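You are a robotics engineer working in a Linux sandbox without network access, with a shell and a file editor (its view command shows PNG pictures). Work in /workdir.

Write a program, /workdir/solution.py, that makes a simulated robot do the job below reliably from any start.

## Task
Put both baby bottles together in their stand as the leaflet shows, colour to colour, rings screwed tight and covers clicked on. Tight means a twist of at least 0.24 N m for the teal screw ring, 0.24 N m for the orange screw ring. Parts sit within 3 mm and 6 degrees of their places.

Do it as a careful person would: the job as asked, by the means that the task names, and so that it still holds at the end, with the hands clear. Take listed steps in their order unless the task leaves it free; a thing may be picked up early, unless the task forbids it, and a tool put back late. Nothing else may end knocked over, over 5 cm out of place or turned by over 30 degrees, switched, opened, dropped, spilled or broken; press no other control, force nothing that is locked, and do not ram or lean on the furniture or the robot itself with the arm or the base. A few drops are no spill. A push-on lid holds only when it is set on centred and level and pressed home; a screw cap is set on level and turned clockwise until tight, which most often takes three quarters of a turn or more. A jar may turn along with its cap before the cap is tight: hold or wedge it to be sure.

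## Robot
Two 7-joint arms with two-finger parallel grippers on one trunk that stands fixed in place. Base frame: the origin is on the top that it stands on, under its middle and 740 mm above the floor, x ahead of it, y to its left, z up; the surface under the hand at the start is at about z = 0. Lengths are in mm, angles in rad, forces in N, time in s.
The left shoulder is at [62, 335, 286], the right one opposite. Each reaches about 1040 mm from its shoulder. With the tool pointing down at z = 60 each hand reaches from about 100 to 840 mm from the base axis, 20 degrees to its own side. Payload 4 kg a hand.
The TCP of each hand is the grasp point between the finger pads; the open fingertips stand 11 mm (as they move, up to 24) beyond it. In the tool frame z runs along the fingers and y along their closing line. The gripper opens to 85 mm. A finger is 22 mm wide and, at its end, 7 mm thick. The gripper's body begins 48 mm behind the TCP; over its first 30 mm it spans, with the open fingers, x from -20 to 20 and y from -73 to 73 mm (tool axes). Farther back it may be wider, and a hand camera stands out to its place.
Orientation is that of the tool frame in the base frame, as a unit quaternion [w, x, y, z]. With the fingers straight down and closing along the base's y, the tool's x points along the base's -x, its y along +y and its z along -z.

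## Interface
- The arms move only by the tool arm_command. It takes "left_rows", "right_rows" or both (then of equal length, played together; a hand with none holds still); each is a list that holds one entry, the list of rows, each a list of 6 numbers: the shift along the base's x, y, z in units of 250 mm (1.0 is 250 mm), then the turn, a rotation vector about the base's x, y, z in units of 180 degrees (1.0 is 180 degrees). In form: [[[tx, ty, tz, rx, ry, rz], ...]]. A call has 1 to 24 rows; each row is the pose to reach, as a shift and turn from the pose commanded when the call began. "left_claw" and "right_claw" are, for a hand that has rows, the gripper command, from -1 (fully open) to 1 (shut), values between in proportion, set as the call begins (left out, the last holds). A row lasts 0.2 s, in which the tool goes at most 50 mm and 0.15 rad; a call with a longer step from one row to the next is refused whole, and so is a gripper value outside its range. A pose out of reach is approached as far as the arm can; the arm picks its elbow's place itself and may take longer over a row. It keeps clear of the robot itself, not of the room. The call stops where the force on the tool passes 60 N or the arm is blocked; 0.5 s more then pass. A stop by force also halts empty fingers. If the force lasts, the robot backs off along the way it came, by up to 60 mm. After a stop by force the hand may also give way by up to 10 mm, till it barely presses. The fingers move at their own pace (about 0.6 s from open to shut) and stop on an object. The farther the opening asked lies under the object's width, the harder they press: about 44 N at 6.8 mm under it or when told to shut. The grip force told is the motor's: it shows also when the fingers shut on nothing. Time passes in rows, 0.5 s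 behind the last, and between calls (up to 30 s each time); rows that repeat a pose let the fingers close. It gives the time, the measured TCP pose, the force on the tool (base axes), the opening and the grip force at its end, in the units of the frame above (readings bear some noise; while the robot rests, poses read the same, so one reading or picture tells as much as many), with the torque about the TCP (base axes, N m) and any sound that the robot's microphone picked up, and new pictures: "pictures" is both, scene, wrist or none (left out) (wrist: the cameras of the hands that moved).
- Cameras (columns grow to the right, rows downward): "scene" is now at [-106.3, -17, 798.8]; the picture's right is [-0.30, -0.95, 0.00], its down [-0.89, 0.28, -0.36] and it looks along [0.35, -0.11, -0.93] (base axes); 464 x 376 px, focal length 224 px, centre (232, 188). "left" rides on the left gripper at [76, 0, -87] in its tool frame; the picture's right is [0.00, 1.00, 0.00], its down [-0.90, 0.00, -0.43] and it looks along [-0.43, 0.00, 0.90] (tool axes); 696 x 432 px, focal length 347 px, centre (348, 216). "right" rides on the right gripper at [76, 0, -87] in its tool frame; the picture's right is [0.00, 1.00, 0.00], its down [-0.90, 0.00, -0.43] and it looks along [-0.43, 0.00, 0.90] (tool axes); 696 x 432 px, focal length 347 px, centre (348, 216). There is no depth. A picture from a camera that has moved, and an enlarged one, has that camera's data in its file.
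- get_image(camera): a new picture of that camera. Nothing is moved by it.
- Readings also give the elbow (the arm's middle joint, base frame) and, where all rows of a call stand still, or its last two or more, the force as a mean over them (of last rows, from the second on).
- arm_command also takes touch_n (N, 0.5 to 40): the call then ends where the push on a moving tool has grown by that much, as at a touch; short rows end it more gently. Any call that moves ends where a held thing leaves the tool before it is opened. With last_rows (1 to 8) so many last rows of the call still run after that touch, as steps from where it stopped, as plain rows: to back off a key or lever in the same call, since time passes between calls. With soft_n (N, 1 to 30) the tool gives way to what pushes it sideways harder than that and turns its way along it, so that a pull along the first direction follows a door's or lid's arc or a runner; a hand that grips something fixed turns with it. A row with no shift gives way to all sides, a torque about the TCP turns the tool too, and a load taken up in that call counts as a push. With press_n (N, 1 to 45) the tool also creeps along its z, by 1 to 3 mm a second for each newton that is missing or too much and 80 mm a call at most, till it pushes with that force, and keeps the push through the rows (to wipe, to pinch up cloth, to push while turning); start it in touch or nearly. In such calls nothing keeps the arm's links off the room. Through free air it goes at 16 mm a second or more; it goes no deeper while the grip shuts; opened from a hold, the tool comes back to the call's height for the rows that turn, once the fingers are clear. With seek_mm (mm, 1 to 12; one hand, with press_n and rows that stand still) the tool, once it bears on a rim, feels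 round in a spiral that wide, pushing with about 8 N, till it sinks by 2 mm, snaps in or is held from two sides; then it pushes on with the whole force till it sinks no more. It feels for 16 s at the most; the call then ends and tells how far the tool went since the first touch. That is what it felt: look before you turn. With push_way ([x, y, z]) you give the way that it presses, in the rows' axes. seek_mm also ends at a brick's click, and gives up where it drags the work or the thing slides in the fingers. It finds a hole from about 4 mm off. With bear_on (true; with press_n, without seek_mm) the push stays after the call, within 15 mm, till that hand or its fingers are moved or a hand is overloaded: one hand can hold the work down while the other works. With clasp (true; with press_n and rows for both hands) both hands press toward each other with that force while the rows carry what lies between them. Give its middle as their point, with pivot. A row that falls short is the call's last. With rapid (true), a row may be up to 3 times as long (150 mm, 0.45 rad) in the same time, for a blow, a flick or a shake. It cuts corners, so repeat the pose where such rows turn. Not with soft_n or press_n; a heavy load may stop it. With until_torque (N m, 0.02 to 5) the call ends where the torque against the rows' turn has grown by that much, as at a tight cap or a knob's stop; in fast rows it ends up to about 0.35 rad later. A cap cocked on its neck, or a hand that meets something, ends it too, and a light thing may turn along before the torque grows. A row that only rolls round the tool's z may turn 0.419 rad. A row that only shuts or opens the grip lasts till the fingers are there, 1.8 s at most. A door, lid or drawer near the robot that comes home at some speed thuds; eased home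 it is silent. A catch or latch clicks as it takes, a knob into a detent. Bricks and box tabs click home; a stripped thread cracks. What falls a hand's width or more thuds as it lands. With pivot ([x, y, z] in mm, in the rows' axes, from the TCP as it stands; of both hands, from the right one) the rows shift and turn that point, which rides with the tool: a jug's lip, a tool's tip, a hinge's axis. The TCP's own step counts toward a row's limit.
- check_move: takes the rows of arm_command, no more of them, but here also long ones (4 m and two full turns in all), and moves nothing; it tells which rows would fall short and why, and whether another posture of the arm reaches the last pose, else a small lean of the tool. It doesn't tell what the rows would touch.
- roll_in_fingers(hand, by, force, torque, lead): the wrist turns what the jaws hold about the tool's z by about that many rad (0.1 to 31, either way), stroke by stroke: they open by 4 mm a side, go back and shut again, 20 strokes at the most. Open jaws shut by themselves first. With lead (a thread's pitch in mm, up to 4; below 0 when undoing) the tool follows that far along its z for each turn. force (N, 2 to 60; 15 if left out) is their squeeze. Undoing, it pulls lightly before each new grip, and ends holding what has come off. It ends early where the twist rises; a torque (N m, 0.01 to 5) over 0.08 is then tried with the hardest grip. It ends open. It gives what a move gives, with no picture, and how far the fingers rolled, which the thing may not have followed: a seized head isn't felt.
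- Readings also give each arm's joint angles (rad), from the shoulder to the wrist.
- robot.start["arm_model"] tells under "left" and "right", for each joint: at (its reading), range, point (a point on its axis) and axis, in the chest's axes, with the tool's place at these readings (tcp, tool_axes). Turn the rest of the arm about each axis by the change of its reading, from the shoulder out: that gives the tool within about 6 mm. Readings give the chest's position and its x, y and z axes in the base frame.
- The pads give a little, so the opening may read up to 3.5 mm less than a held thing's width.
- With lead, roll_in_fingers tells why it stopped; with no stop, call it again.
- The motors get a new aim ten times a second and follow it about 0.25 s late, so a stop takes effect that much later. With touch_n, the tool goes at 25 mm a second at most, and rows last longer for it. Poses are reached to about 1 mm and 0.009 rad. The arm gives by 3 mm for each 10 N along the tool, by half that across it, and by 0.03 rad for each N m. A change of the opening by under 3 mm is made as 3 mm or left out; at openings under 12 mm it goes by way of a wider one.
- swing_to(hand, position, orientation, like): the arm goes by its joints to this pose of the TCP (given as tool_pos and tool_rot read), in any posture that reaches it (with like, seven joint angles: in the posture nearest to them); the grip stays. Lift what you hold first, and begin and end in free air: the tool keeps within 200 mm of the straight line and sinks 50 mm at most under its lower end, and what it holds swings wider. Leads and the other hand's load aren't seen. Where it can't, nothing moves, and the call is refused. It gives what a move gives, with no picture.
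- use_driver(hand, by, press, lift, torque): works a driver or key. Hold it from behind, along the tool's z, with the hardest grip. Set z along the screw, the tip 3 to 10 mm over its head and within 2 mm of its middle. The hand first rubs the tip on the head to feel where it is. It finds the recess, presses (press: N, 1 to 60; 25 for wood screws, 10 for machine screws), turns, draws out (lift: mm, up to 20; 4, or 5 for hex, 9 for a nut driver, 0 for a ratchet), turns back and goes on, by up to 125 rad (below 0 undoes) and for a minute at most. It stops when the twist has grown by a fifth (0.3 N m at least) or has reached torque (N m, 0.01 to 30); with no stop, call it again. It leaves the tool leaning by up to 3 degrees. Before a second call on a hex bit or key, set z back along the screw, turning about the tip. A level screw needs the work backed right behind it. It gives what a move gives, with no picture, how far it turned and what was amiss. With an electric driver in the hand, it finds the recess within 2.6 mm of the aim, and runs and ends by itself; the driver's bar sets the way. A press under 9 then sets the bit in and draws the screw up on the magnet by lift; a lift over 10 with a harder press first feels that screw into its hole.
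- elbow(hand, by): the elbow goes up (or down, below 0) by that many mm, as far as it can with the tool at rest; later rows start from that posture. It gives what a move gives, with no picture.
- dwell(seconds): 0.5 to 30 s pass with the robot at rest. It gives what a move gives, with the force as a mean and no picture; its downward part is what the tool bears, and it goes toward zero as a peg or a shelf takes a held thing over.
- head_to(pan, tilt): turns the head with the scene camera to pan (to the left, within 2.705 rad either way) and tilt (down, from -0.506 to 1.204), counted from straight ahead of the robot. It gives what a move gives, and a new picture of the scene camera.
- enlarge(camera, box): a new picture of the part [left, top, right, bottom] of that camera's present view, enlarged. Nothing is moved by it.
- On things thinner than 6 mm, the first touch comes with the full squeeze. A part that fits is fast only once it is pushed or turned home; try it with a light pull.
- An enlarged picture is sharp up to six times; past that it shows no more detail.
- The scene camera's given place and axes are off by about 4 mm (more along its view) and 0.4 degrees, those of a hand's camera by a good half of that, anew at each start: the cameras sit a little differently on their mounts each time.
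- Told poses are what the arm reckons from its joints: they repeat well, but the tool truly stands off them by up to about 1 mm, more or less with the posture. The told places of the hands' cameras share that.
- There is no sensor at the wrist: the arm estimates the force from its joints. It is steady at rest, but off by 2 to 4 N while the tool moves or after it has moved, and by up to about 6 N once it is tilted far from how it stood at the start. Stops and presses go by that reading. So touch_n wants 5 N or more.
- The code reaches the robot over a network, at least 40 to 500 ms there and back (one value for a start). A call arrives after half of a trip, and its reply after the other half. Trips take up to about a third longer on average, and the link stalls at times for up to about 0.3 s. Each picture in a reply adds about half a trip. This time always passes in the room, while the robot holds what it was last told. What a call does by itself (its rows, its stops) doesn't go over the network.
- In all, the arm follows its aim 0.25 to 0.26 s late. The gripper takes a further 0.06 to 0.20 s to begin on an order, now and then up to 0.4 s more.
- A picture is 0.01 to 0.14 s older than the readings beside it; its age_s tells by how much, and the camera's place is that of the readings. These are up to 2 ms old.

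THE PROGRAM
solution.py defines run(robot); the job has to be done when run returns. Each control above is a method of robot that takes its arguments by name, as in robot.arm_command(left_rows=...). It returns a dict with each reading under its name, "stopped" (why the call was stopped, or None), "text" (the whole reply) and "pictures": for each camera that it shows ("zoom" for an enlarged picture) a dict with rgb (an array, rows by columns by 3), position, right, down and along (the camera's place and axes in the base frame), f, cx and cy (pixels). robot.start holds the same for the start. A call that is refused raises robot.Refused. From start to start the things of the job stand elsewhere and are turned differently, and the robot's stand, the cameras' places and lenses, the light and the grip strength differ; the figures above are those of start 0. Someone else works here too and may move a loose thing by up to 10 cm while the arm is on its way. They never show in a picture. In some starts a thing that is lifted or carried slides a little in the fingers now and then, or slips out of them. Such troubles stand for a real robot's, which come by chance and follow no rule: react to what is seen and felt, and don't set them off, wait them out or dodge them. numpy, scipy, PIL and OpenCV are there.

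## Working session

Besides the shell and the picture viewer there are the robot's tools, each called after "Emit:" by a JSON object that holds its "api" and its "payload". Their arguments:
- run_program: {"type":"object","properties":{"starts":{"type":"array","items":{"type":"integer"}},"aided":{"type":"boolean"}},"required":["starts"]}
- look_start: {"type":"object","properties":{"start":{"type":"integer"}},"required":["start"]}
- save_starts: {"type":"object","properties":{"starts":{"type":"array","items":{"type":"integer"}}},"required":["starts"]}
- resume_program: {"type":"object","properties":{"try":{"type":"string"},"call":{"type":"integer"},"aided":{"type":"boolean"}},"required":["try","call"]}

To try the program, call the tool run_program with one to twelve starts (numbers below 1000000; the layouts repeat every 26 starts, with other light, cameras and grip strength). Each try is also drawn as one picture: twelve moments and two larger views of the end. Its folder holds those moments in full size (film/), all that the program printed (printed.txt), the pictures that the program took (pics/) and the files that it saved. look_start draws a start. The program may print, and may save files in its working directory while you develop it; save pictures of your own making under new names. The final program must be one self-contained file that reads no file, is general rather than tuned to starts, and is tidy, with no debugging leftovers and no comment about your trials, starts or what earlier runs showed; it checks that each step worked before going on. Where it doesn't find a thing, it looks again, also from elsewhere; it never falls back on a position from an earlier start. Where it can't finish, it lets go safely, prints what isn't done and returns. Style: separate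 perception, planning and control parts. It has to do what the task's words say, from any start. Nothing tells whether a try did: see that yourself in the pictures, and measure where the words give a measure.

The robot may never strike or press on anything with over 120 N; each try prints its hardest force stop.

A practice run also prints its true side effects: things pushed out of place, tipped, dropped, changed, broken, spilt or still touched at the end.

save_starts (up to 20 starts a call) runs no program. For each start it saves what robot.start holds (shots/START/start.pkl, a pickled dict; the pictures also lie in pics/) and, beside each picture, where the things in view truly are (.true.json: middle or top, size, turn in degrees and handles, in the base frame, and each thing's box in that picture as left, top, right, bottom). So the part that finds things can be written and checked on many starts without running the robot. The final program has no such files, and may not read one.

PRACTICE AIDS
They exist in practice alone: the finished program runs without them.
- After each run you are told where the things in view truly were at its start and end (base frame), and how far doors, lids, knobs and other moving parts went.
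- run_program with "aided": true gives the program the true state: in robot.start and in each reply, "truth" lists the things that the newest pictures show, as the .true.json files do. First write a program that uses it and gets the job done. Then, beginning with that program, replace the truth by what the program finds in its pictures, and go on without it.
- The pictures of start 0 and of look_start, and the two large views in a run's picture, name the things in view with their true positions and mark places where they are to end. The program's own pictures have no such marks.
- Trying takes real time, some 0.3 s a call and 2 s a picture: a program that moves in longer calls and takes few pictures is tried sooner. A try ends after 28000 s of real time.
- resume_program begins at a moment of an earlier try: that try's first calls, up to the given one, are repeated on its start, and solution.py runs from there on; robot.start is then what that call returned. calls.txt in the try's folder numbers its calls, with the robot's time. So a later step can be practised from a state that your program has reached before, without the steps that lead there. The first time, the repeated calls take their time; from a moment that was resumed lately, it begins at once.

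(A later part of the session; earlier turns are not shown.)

```bash
cd /workdir; wc -l src/*; cat src/a_geometry.py src/b_shapes.py
```

```text
  105 src/a_geometry.py
  143 src/b_shapes.py
  355 src/c_perception.py
  574 src/d_planning.py
  133 src/e_control.py
  402 src/f_job.py
 1712 total
"""Puts two baby bottles together in their stand.

The file has five parts: geometry and the shapes of the things, perception, planning, control, and the job.
Lengths are in mm, angles in rad, forces in N. A pose is a 4 x 4 matrix.
"""
import itertools
from contextlib import contextmanager
from dataclasses import dataclass, replace

import cv2
import numpy as np
from scipy import ndimage
from scipy.spatial.transform import Rotation

# ======================================================================================================================
# Geometry
# ======================================================================================================================

X, Y, Z = np.eye(3)
ORIGIN = np.zeros(3)


def unit(v):
    v = np.asarray(v, float)
    return v / np.maximum(np.linalg.norm(v, axis=-1, keepdims=True), 1e-12)


def rot_about(axis, angle):
    """Rotation matrices about one unit axis, for an angle or an array of angles."""
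    x, y, z = axis
    k = np.array([[0, -z, y], [z, 0, -x], [-y, x, 0.0]])
    angle = np.asarray(angle, float)[..., None, None]
    return np.eye(3) + np.sin(angle) * k + (1 - np.cos(angle)) * (k @ k)


def rot_between(a, b):
    """The least rotation that takes one direction into another."""
    cross = np.cross(a, b)
    return rot_about(unit(cross), np.arctan2(np.linalg.norm(cross), a @ b))


def frame(pos=ORIGIN, rot=np.eye(3)):
    pos, rot = np.asarray(pos, float), np.asarray(rot, float)
    pose = np.zeros(np.broadcast_shapes(pos.shape[:-1], rot.shape[:-2]) + (4, 4))
    pose[..., :3, :3], pose[..., :3, 3], pose[..., 3, 3] = rot, pos, 1
    return pose


def turn(axis, angle):
    return frame(ORIGIN, rot_about(axis, angle))


def moved(pose, shift):
    return frame(pose[..., :3, 3] + shift, pose[..., :3, :3])


def backed(tool, distance):
    """A tool pose drawn back along its fingers."""
    return moved(tool, -distance * tool[..., :3, 2])


def apply(pose, points):
    return points @ np.swapaxes(pose[..., :3, :3], -1, -2) + pose[..., None, :3, 3]


def along(pos, axis):
    """The pose with z along the axis and y level."""
    axis = unit(axis)
    side = unit(np.cross(Z, axis)) if abs(axis[2]) < 0.99999 else Y
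    side = unit(side - axis * (side @ axis))
    return frame(pos, np.c_[np.cross(side, axis), side, axis])


def tilt_of(pose):
    return float(np.arccos(np.clip(pose[2, 2], -1, 1)))


def distance(a, b):
    return float(np.linalg.norm(a[:3, 3] - b[:3, 3]))


def circle(radius, height, x=0.0, y=0.0, count=48):
    angle = np.linspace(0, 2 * np.pi, count, endpoint=False)
    return np.c_[x + radius * np.cos(angle), y + radius * np.sin(angle), np.full(count, float(height))]


def lathe(*profile, x=0.0):
    """Points of a convex body of revolution, from pairs of radius and height."""
    return np.concatenate([circle(radius, height, x) for radius, height in profile])


def box(xs, ys, zs):
    return np.array([(x, y, z) for x in xs for y in ys for z in zs], float)


DIRECTIONS = np.concatenate([circle(np.cos(e), np.sin(e), count=16) for e in np.radians([-68, -45, -20, 0, 20, 45, 68])]
                            + [[Z, -Z]])


def sleeve(centres, radii):
    """Convex pieces, each the hull of two balls that follow one another."""
    balls = np.array(centres)[:, None] + np.array(radii)[:, None, None] * DIRECTIONS
    return list(np.concatenate([balls[1:], balls[:-1]], axis=1))


# ======================================================================================================================
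# The things. Each is a union of convex pieces, with its origin in the middle of its lower end and z along its axis.
# ======================================================================================================================

COLOURS = ("teal", "orange")
WELLS = {"teal": -48.0, "orange": 48.0}  # along the stand's x, which points to its rounder end
ORDER = ("bottle", "vent", "teat", "ring", "cover")

TABLE = (1300, 830)
PLATE = np.concatenate([circle(r, h, x, y) for h in (0, 6) for r, x, s in ((20, -70, 22), (40, 50, 2)) for y in (s, -s)])
SHAPES = {
    "table": [box((-1, 1), (-1, 1), (0,)) * (*TABLE, 0) / 2],
    "stand": [PLATE] + [lathe((32.5, 6), (32.5, 34), x=x) for x in WELLS.values()],
    "bottle": [lathe((25, 0), (27, 3), (27, 78), (26.3, 84.5), (20.2, 90.3)), lathe((20.4, 90.3), (20.4, 106.3))],
    "vent": [lathe((3.5, 0), (3.5, 70)), lathe((3.5, 70), (14.5, 85.5), (16, 88.5), (16, 91.5)),
             lathe((19.2, 91.5), (19.2, 94)), lathe((8.5, 94), (8.5, 103), (7, 106))],
    "teat": [lathe((19.2, 0), (19.2, 2.5)), lathe((14.8, 2.5), (14.8, 8.5), (13, 14.5), (6, 20)),
             lathe((5.2, 20), (5.7, 31), (5.3, 33.3), (3, 35.7))],
    "ring": [lathe((26.5, 0), (26.5, 8.5)), lathe((24.2, 8.5), (24.2, 18.4), (22.3, 20.4))],
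    "cover": [lathe((26.7, 0), (26.7, 15), (26, 25), (24.7, 30), (20.5, 41), (14, 45.5), (4, 47))],
    "holder": [lathe((30, 0), (30, 5)), lathe((8, 5), (8, 66))],
    "leaflet": [np.r_[box((-210, 210), (-96, 96), (0,)), box((-210, 210), (38,), (265,))]],
}


@dataclass(frozen=True)
class Fitting:
    """How a kind of part is gripped and where it goes."""
    seat: float  # height of its origin above the table when it is set on
    entry: float  # how far it is lowered into or over what lies under it
    grip_at: float  # height on the part of the lowest point of the fingers
    width: float  # its width there
    squeeze: float  # the opening asked to hold it
    leans: tuple  # angles between the fingers and its axis, the best first
    depth: float = 5  # how far inside the pads' edges its axis runs


UPRIGHT_LEANS = (0, 0.3, -0.3, 0.6, -0.6, 0.8, 0.95, 1.1)
FITTINGS = {
    "bottle": Fitting(7, 28, 91.5, 40.4, 35, UPRIGHT_LEANS),
    "vent": Fitting(21, 94, 79.5, 38.4, 33, (-0.7, -0.9, -0.5, -1.1, 1.2, 1.4, -0.3), 10),
    "teat": Fitting(115, 13, 3.5, 29.6, 21, UPRIGHT_LEANS),
    "ring": Fitting(106, 46, 1.5, 53, 47, UPRIGHT_LEANS),
    "cover": Fitting(109.5, 43, 2.5, 53.4, 48.5, UPRIGHT_LEANS),
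    "holder": Fitting(0, 0, 30, 16, 11, UPRIGHT_LEANS),
}
RESTS = {  # the tilts at which a kind of thing lies still, the usual one first
    "bottle": (0, 1.57), "vent": (1.4,), "teat": (0, 1.97), "ring": (0, 1.75, np.pi), "cover": (0, 1.62, np.pi),
    "stand": (0,), "holder": (0,),
}
RING_TIGHT = 100.4  # height of a ring that is screwed home
RING_LEDGE = 8.5
RIM = 113.3  # height of a bottle's rim in the stand


@dataclass(eq=False)
class Thing:
    kind: str
    pose: np.ndarray
    colour: str = None
    well: str = None  # the colour of the well in which it is mounted
    home: np.ndarray = None  # where it stood before it was slid aside

    def pieces(self):
        return [apply(self.pose, piece) for piece in SHAPES[self.kind]]

    def middle(self):
        return apply(self.pose, np.concatenate(SHAPES[self.kind]).mean(axis=0)[None])[0]

    def __str__(self):
        return f"{self.colour} {self.kind}" if self.colour else self.kind


def resting(kind, pose):
    """The nearest pose in which a thing lies still on the table, with its middle over the same place."""
    tilt = min(RESTS[kind], key=lambda rest: abs(rest - tilt_of(pose)))
    axis = (turn(Z, np.arctan2(pose[1, 2], pose[0, 2])) @ turn(Y, tilt))[:3, 2]
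    thing = Thing(kind, frame(ORIGIN, rot_between(pose[:3, 2], axis) @ pose[:3, :3]))
    x, y, _ = Thing(kind, pose).middle() - thing.middle()
    return moved(thing.pose, (x, y, -np.concatenate(thing.pieces())[:, 2].min()))


class World:
    """What is known of the table: its things, and its edges that may have a wall."""

    def __init__(self):
        self.table, self.things = None, []
        self.edges = []  # (outward normal, offset, may have a wall)

    def all(self, kind):
        return [thing for thing in self.things if thing.kind == kind]

    def loose(self, kind, colour):
        return [thing for thing in self.all(kind) if not thing.well and thing.colour in (None, colour)]

    def mounted(self, well):
        return [thing for thing in self.things if thing.well == well]

    def seat(self, kind, well):
        """The pose at which a part is set on."""
        stack = self.mounted(well)
        if stack:
            x, y = max(stack, key=lambda thing: ORDER.index(thing.kind)).pose[:2, 3]
        else:
            x, y, _ = apply(self.all("stand")[0].pose, WELLS[well] * X[None])[0]
        return frame([x, y, FITTINGS[kind].seat])


def finger_tip(width):
    """How far the fingertips stand beyond the TCP."""
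    return 24.3 - 57.15 * (1 - np.sqrt(1 - (width / 114.3 - 0.1) ** 2))


def gripper_pieces(width):
    """The hand in the tool frame, as groups of balls (x, y, z, radius)."""
    tip, half = finger_tip(width), width / 2
    crank = 0.58 - np.arcsin((half - 5.7) / 57.15)
    pivot = np.array([half + 7.5, tip - 44.5])
    heel, knuckle = pivot + (18, -6.5), np.array([30.6 + 31.7 * np.cos(crank), -83.5 + 31.7 * np.sin(crank)])
    pad = [(x, half + y, tip - z, r) for x in (-7, 7) for y, z, r in ((3.6, 4, 3.6), (4, 13, 4), (5, 23, 5), (6, 33, 6))]
    links = [(x, *(a + t * (b - a)), 9) for x in (-6, 6)
             for a, b, steps in ((heel, knuckle, (0, 0.5, 1)), (pivot, np.array([13.2, -77.5]), (0, 0.4))) for t in steps]
    body = [(0, 16, -68, 20), (0, -16, -68, 20), (0, 0, -105, 39), (0, 0, -140, 40), (0, 0, -195, 46), (0, 0, -250, 48),
            (-42, 0, -90, 16), (-42, 0, -114, 16), (81, 0, -99, 25), (60, 20, -146, 29), (60, -20, -146, 29)]
    mirror = np.array([1, -1, 1, 1])
    return [np.array(pad), pad * mirror, np.array(links), links * mirror, np.array(body, float)]



def pads(width):
    """The finger pads in the tool frame."""
    tip = finger_tip(width)
    return [box((-11, 11), (side * width / 2, side * (width / 2 + 6.5)), (tip - 37.5, tip)) for side in (1, -1)]


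def finger_backs(width):
    """Convex pieces in the tool frame that cover the fingers behind their pads."""
    tip, half = finger_tip(width), width / 2
    backs = [box((-8, 8), (side * (half + 6.5), side * (half + 13)), (tip - 45, tip - 9)) for side in (1, -1)]
    links = [balls[:, None, :3] + 13 * DIRECTIONS[::3] for balls in gripper_pieces(width)[2:4]]
    return backs + [link.reshape(-1, 3) for link in links]
```

```bash
cd /workdir; cat src/c_perception.py
```

```text
# ======================================================================================================================
# Perception: the shapes are fitted to the edges in the pictures
# ======================================================================================================================

OPPONENT = np.array([[1 / 3, 1, 0], [1 / 3, -1, -1], [1 / 3, 0, 1]])  # brightness, red over green, blue over green
BRIGHT = np.array([1.6, 0, 0])
CONTRASTS = {  # of each thing to the table top, in those three channels
    ("vent", None): (0.25, -0.66, 0.57), ("ring", "teal"): (0.2, -0.8, 0.2), ("ring", "orange"): (0.3, 0.25, -0.55),
    ("cover", "teal"): (0.23, -0.49, 0.2), ("holder", None): (0.8, -0.17, 0.13), ("teat", None): (0.5, -0.13, -0.1),
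    ("stand", None): (0.05, -0.22, 0.21), ("cover", "orange"): (0.24, 0.06, -0.11), ("bottle", None): (0.2, -0.11, 0.09),
    ("leaflet", None): (0.7, -0.17, 0.1), ("table", None): (-0.2, 0.18, -0.08), ("fingers", None): (-0.9, -0.2, 0.2),
}
SOUGHT = list(CONTRASTS)[:9]
CIRCLES = {  # edges on the upper face: radius (below 0 round a hole), height, x, and whether they show in brightness
    "bottle": [(20.2, 106.3, 0, True), (-18.2, 106.3, 0, True)],
    "stand": [(radius, 34, x, True) for radius in (32.5, -29.6) for x in WELLS.values()],
    "ring": [(-16, 20.4, 0, False)],
}

# How far a fit may move a thing: along and about the axes of a pivot.
ON_TABLE = (15, 15, 0.8, 0.002, 0.002, 0.3)
ON_STAND = (10, 10, 0.8, 0.004, 0.004, 0.001)
SET_ON = (5, 5, 3, 0.06, 0.06, 0.001)
IN_HAND = (5, 0.4, 5, 0.01, 0.08, 0.01)


class View:
    """A picture with its camera."""

    def __init__(self, picture, correction=ORIGIN):
        self.eye = np.array(picture["position"]) + correction
        self.axes = Rotation.from_matrix(np.c_[picture["right"], picture["down"], picture["along"]]).as_matrix()
        self.f, self.centre = picture["f"], np.array([picture["cx"], picture["cy"]]) - 0.5
        self.rgb = cv2.GaussianBlur(picture["rgb"].astype(np.float32), (0, 0), 0.7)
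        self.colour = cv2.transform(np.log(self.rgb + 12), OPPONENT.T)
        self.held = []  # convex pieces that are in front of all else
        self.robot = []  # convex pieces that hide what is behind them

    def project(self, points):
        local = (points - self.eye) @ self.axes
        return np.clip(self.centre + self.f * local[..., :2] / np.maximum(local[..., 2:], 1), -30000, 30000)

    def depth(self, points):
        return (points - self.eye) @ self.axes[:, 2]

    def covered(self, pieces, margin=0):
        """A mask of the outlines of convex pieces."""
        mask = np.zeros(self.rgb.shape[:2], np.uint8)
        for piece in pieces:
            if self.depth(piece).max() > 10:
                hull = cv2.convexHull(self.project(piece).round().astype(np.int32))
                cv2.fillConvexPoly(mask, hull, 1)
                cv2.polylines(mask, [hull], True, 1, 2 * margin + 1)
        return mask

    def free(self, things=(), before=None):
        """A mask of what neither the robot nor the things hide; of these only what is nearer than a point counts."""
        pieces = self.robot + [piece for thing in things for piece in thing.pieces()]
        if before is not None:
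            pieces = [piece for piece in pieces if self.range(piece.mean(axis=0)) < self.range(before)]
        return 1 - self.covered(self.held + pieces, 2)

    def range(self, point):
        return np.linalg.norm(point - self.eye)

    def read(self, image, pixels):
        """The values of an image at the pixels, which are 0 outside of it."""
        grid = pixels.astype(np.float32).reshape(len(pixels), -1, 2)
        return cv2.remap(image, grid, None, cv2.INTER_LINEAR).reshape(pixels.shape[:-1] + image.shape[2:])


def mosaic(tiles):
    """Joins enlarged pictures of one view."""
    f = tiles[0]["f"]
    scales = [f / tile["f"] for tile in tiles]
    corners = np.array([-scale * np.array([tile["cx"], tile["cy"]]) for tile, scale in zip(tiles, scales)])
    origin = corners.min(axis=0)
    size = (corners.max(axis=0) - origin + tiles[0]["rgb"].shape[1::-1]).astype(int)
    rgb = np.zeros((size[1], size[0], 3), np.uint8)
    for tile, scale, corner in zip(tiles, scales, corners):
        warp = np.c_[scale * np.eye(2), corner - origin + (scale - 1) / 2]
        cv2.warpAffine(tile["rgb"], warp, tuple(size), rgb, borderMode=cv2.BORDER_TRANSPARENT)
    return {**tiles[0], "rgb": rgb, "cx": -origin[0], "cy": -origin[1]}


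def windows(view, table):
    """The parts of the picture that, enlarged, show the table in enough detail."""
    mask = view.covered([np.r_[piece, piece + 60 * Z] for piece in table.pieces()])
    left, top, width, height = cv2.boundingRect(mask)
    size = (np.array(mask.shape[::-1]) * view.f / 680).astype(int)
    xs, ys = (np.linspace(start, start + max(0, span - step), int(span / (step - 2)) + 1).astype(int)
              for start, span, step in zip((left, top), (width, height), size))
    return [(x, y, x + size[0], y + size[1]) for x in xs for y in ys if mask[y:y + size[1], x:x + size[0]].mean() > 0.02]


def contrast(thing):
    return np.array(CONTRASTS.get((thing.kind, thing.colour)) or CONTRASTS[thing.kind, None])


class Outline:
    """Points on the edges that a thing shows, with their normals in the picture and the change of colour across them."""

    def __init__(self, view, thing, pieces=None):
        self.view, pieces = view, pieces or thing.pieces()
        spacing = np.linalg.norm(np.ptp(np.concatenate(pieces), axis=0)) / 45
        loops = [piece[cv2.convexHull(view.project(piece).astype(np.float32), returnPoints=False)[:, 0]] for piece in pieces]
        hulls = [self.sides(loop) for loop in loops]
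        tint = contrast(thing) / np.square([0.35, 0.06, 0.06])
        tint, found = tint / (tint @ contrast(thing)), []
        for loop, hull in zip(loops, hulls):
            points, normals = self.walk(loop, spacing)
            outer = np.ones(len(points), bool)
            for inward, offsets in (other for other in hulls if other is not hull):
                outer &= (view.project(points) @ inward.T - offsets).max(axis=1) > 0.7
            found.append((points[outer], normals[outer], np.tile(tint, (outer.sum(), 1))))
        self.outer = sum(len(points) for points, _, _ in found)
        for radius, height, x, bright in CIRCLES.get(thing.kind, ()):
            loop = apply(thing.pose, circle(abs(radius), height, x))
            if unit(view.eye - loop[0]) @ thing.pose[:3, 2] > 0.25:
                points, normals = self.walk(loop[::-1], spacing)
                found.append((points, normals * np.sign(radius), np.tile(BRIGHT if bright else tint, (len(points), 1))))
        self.points, self.normals, self.tints = (np.concatenate(column) for column in zip(*found))

    def sides(self, loop):
        """The outward normals and the offsets of a convex loop's sides in the picture."""
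        pixels = self.view.project(loop)
        normals = unit((np.roll(pixels, -1, axis=0) - pixels) @ [[0, -1], [1, 0]])
        return normals, (normals * pixels).sum(axis=1)

    def walk(self, loop, spacing):
        steps = np.roll(loop, -1, axis=0) - loop
        lengths = np.linalg.norm(np.cross(steps, unit(loop - self.view.eye)), axis=1)
        ends = np.cumsum(lengths)
        at = np.arange(spacing / 2, ends[-1], spacing)
        side = np.searchsorted(ends, at)
        return loop[side] + steps[side] * (1 - (ends[side] - at) / lengths[side])[:, None], self.sides(loop)[0][side]

    def steps(self, pixels, half):
        """How strongly the colour changes as it should, across the edges at pixels of the shape (points, places, 2)."""
        across = half * self.normals[:, None]
        change = self.view.read(self.view.colour, pixels - across) - self.view.read(self.view.colour, pixels + across)
        return np.maximum(np.einsum("npc,nc->np", change, self.tints), 0)


@dataclass
class Match:
    pose: np.ndarray
    score: float  # the share of the edges in sight that the picture bears out
    shown: float  # the share of the edges that are in sight

    def holds(self, score=0.55, shown=0.4):
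        return self.score > score and self.shown > shown

    def worth(self):
        return self.score * min(1, self.shown + 0.35)


def in_sight(view, free, pixels):
    inside = np.all((pixels > 2) & (pixels < np.array(free.shape[::-1]) - 3), axis=-1)
    return inside & (view.read(free, pixels) > 0)


def scan(view, thing, free, shifts):
    """The best match among shifts of a thing."""
    outline = Outline(view, thing)
    pixels = view.project(outline.points[:, None] + shifts)
    half = max(1.2, 0.6 * np.linalg.norm(shifts[1] - shifts[0]) * view.f / view.range(thing.middle()))
    sight = in_sight(view, free, pixels)
    sums = (np.minimum(outline.steps(pixels, half) / 0.5, 1) * sight).sum(axis=0)
    scores = sums / (sight.sum(axis=0) + 0.15 * len(sight))
    best = np.argmax(scores - 0.002 * np.linalg.norm(shifts, axis=1))
    return Match(moved(thing.pose, shifts[best]), scores[best], sight[:, best].mean())


def fit(view, thing, free, slack, pivot=None, shape=None):
    """Draws a thing onto the edges next to its own."""
    pivot = frame(thing.middle()) if pivot is None else pivot
    local, change, offsets = np.linalg.inv(pivot) @ thing.pose, np.zeros(6), np.arange(-8.0, 9)
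    prior = 1 / np.square(slack)
    for spread in (3.5, 2.5, 2, 1.5, 1.2, 1.2, 1.2, 0):
        pose = pivot @ frame(change[:3], Rotation.from_rotvec(change[3:]).as_matrix()) @ local
        outline = Outline(view, replace(thing, pose=pose), shape and [apply(pose, piece) for piece in shape])
        pixels = view.project(outline.points)
        sight = in_sight(view, free, pixels)
        steps = outline.steps(pixels[:, None] + offsets[:, None] * outline.normals[:, None], 1.1) * sight[:, None]
        if not spread or sight.sum() < 8:
            return Match(pose, np.minimum(steps[:, 8] / 0.35, 1).sum() / max(8, sight.sum()), sight.mean())
        votes = steps**2 * np.exp(-offsets**2 / (2 * spread**2))
        misses = votes @ offsets / (votes.sum(axis=1) + 1e-6)
        weights = np.minimum(votes.sum(axis=1) / 0.2, 1) / (1 + (misses / spread)**2) * 150 / len(pixels)
        rays = np.c_[outline.normals, -((pixels - view.centre) * outline.normals).sum(axis=1) / view.f]
        pulls = (rays * view.f / np.maximum(view.depth(outline.points), 1)[:, None]) @ view.axes.T @ pivot[:3, :3]
        arms = (outline.points - pivot[:3, 3]) @ pivot[:3, :3] - change[:3]
        jac = np.c_[pulls, np.cross(arms, pulls)]
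        change += np.linalg.solve((jac.T * weights) @ jac + np.diag(prior), jac.T @ (weights * misses) - prior * change)


def locate(view, thing, free, poses, reach, slack, pivot=None):
    """The best match of a thing near one of the poses. It is sought within reach, level or in the pivot's x-z plane."""
    step = max(reach / 8, 1.5 * view.range(thing.middle()) / view.f)
    shifts = plane_grid(ORIGIN, reach, step).reshape(-1, 3)
    shifts = shifts if pivot is None else shifts[:, [0, 2, 1]] @ pivot[:3, :3].T
    rough = sorted((scan(view, replace(thing, pose=pose), free, shifts) for pose in poses), key=Match.worth, reverse=True)
    return max((fit(view, replace(thing, pose=match.pose), free, slack, pivot) for match in rough[:3]), key=Match.worth)


def plane_grid(centre, half, step):
    ticks = step * np.arange(-(half // step), half // step + 1)
    x, y = np.meshgrid(centre[0] + ticks, centre[1] + ticks)
    return np.stack([x, y, np.zeros_like(x)], axis=-1)


def wood_votes(view):
    """An image that is 1 where the picture has the colour of the table top, -1 where not, and 0 where it is hidden."""
    red, free = np.log((view.rgb[..., 0] + 1) / (view.rgb[..., 1] + 1)), view.free()
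    pixels = view.project(plane_grid((300, 0), 250, 10))
    wood, room = np.median(view.read(red, pixels)[view.read(free, pixels) > 0]), np.percentile(red, 45)
    return np.where(red > (wood + room) / 2, 1, -1).astype(np.float32) * free


def find_table(view, votes):
    """The table, with x along its length."""
    def best(angles, step):
        found = []
        for angle in angles:
            pose = turn(Z, angle)
            grid = apply(pose, plane_grid(450 * pose[0, :3], 1100, step))
            weighted = view.read(votes, view.project(grid)) / np.maximum(view.depth(grid) / 1000, 0.5)**3
            size = (round(TABLE[0] / step), round(TABLE[1] / step))
            sums = cv2.boxFilter(weighted, -1, size, borderType=cv2.BORDER_CONSTANT)
            found.append((sums.max(), angle, frame(grid.reshape(-1, 3)[np.argmax(sums)]) @ pose))
        return max(found, key=lambda option: option[0])[1:]

    angle, _ = best(np.radians(np.arange(0, 180, 5)), 20)
    return Thing("table", best(angle + np.radians(np.arange(-4, 4.1, 0.5)), 5)[1])


def find_leaflet(view, votes, table):
    """The leaflet, where it best explains what covers the table top."""
    gains = np.where(votes > 0, -1, -votes * view.covered(table.pieces()))

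    def gain(place):
        leaflet = Thing("leaflet", table.pose @ frame([*place[:2], 0]) @ turn(Z, place[2] + np.pi * (place[1] < 0)))
        return (view.covered(leaflet.pieces()) * gains).sum(), tuple(place), leaflet

    best = max(gain((x, y, 0)) for x in range(-400, 401, 50) for y in (-300, -240, -180, 180, 240, 300))
    for step in (24, 12, 12, 6):
        best = max(gain(place) for place in best[1] + box((-step, 0, step), (-step, 0, step), (-step / 200, 0, step / 200)))
    return best[2]


class TableMap:
    """The table top as a view shows it from near enough, in its contrast to the bare wood."""
    STEP = 4

    def __init__(self, view, table, known):
        x, y = np.meshgrid(*(np.arange(-length / 2 + 10, length / 2 - 10, self.STEP) for length in TABLE))
        self.view, self.points = view, apply(table.pose, np.stack([x, y, 0 * x], axis=-1))
        self.pixels = view.project(self.points)
        ranges = np.linalg.norm(self.points - view.eye, axis=-1)
        self.open = (ranges < 2.3 * view.f) & (ranges < 2.3 * view.eye[2]) & (view.depth(self.points) > 0)
        self.close(view.free(known))
        colour = view.read(view.colour, self.pixels)
        self.wood = np.median(colour[self.open], axis=0) if self.open.any() else ORIGIN
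        coded = np.clip(128 + 250 * (colour - self.wood) * self.open[..., None], 0, 255).astype(np.uint8)
        self.contrast = colour - self.wood - (cv2.medianBlur(coded, 45) - 128.0) / 250

    def close(self, free):
        self.open &= in_sight(self.view, free, self.pixels)

    def spots(self, thing, count):
        """The places where the thing's colour shows most, at the height of its middle."""
        size = np.sqrt(np.ptp(thing.pieces()[0][:, :2], axis=0).prod()) if thing.kind != "vent" else 36
        likeness = np.exp(-unlikeness(self.contrast, contrast(thing))**2 / 2) * self.open
        likeness = cv2.GaussianBlur(likeness.astype(np.float32), (0, 0), 0.3 * size / self.STEP)
        peaks = (likeness > 0.13) & (likeness == ndimage.maximum_filter(likeness, int(size / self.STEP)))
        points = self.points[peaks][np.argsort(-likeness[peaks])[:count]]
        return points + (self.view.eye - points) * thing.middle()[2] / self.view.eye[2]


def unlikeness(seen, usual):
    spread = 0.02 + 0.3 * np.linalg.norm(usual[1:])
    return np.linalg.norm((seen - usual) / (0.45, spread, spread), axis=-1)


def shows_colour(view, thing, free):
    """Whether a thing on the table stands out from it in its own colour."""
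    outline = Outline(view, thing)
    pixels, normals = view.project(outline.points[:outline.outer]), outline.normals[:outline.outer]
    across = max(1.5, 2.5 * view.f / view.range(thing.middle())) * normals
    change = (view.read(view.colour, pixels - across) - view.read(view.colour, pixels + 1.5 * across))
    sight = in_sight(view, free, pixels + 1.5 * across)
    return unlikeness(np.median(change[sight], axis=0), contrast(thing)) if sight.any() else 9


def star_colour(view, bottle, others, wood):
    """The colour of a bottle's stars, or None if they do not tell."""
    _, red, blue = (view.colour[(view.covered(bottle.pieces()) & view.free(others)) > 0] - wood).T
    counts = {"teal": np.sum((red < -0.33) & (blue < 0.4)), "orange": np.sum((red - blue > 0.12) & (red > 0.02))}
    most, least = sorted(counts, key=counts.get, reverse=True)
    return most if counts[most] > 2 * counts[least] + 0.01 * len(red) else None


def discover(view, table, known):
    """The things on the table in a view, beyond the known ones."""
    top, found = TableMap(view, table, known), []
    for usual in (True, False):
        for kind, colour in SOUGHT:
            for spot in top.spots(Thing(kind, resting(kind, np.eye(4)), colour), 5):
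                if top.open.any() and not any(np.linalg.norm((spot - t.middle())[:2]) < 30 for t in found):
                    thing, match = identify(view, Thing(kind, None, colour), spot, usual, known + found)
                    if thing:
                        LOG.append((thing, match, usual, shows_colour(view, thing, view.free(known + found, spot))))
                    if thing and match.holds(0.7, 0.5) and LOG[-1][3] < 1.6:
                        if kind == "bottle":
                            thing.colour = star_colour(view, thing, known + found, top.wood)
                        found.append(thing)
                        top.close(1 - view.covered(thing.pieces(), 3))
    return found


def identify(view, thing, spot, usual, others):
    """Fits a thing at a spot, lying in its usual way or in any other."""
    tilts = RESTS[thing.kind][:1] if usual else RESTS[thing.kind][1:]
    poses = []
    for tilt in tilts:
        count = 24 if thing.kind in ("vent", "stand") else 12 if 0 < tilt < 3 else 1
        for heading in np.arange(count) * 2 * np.pi / count:
            pose = resting(thing.kind, turn(Z, heading) @ turn(Y, tilt))
            poses.append(moved(pose, (spot - Thing(thing.kind, pose).middle()) * (1, 1, 0)))
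    if not poses:
        return None, None
    match = locate(view, replace(thing, pose=poses[0]), view.free(others, spot), poses, 24 if thing.kind in ("bottle", "stand") else 12, ON_TABLE)
    return replace(thing, pose=match.pose), match


class Eyes:
    """Keeps the world in line with the pictures."""

    def __init__(self, world):
        self.world = world

    def room(self, view):
        """Finds the table and the leaflet. The table stands in a corner: behind the leaflet and on its right."""
        votes = wood_votes(view)
        table = find_table(view, votes)
        leaflet = find_leaflet(view, votes, table)
        for _ in range(2):
            table.pose = fit(view, table, view.free([leaflet]), (30, 30, 0.1, 0.001, 0.001, 0.03)).pose
        self.world.things = [leaflet] + [thing for thing in self.world.things if thing.kind != "leaflet"]
        self.world.table, facing = table, leaflet.pose[:3, 0] + leaflet.pose[:3, 1]
        self.world.edges = [(normal, table.pose[:3, 3] @ normal + length / 2, normal @ facing > 0)
                            for axis, length in zip(table.pose[:3, :2].T, TABLE) for normal in (axis, -axis)]
```

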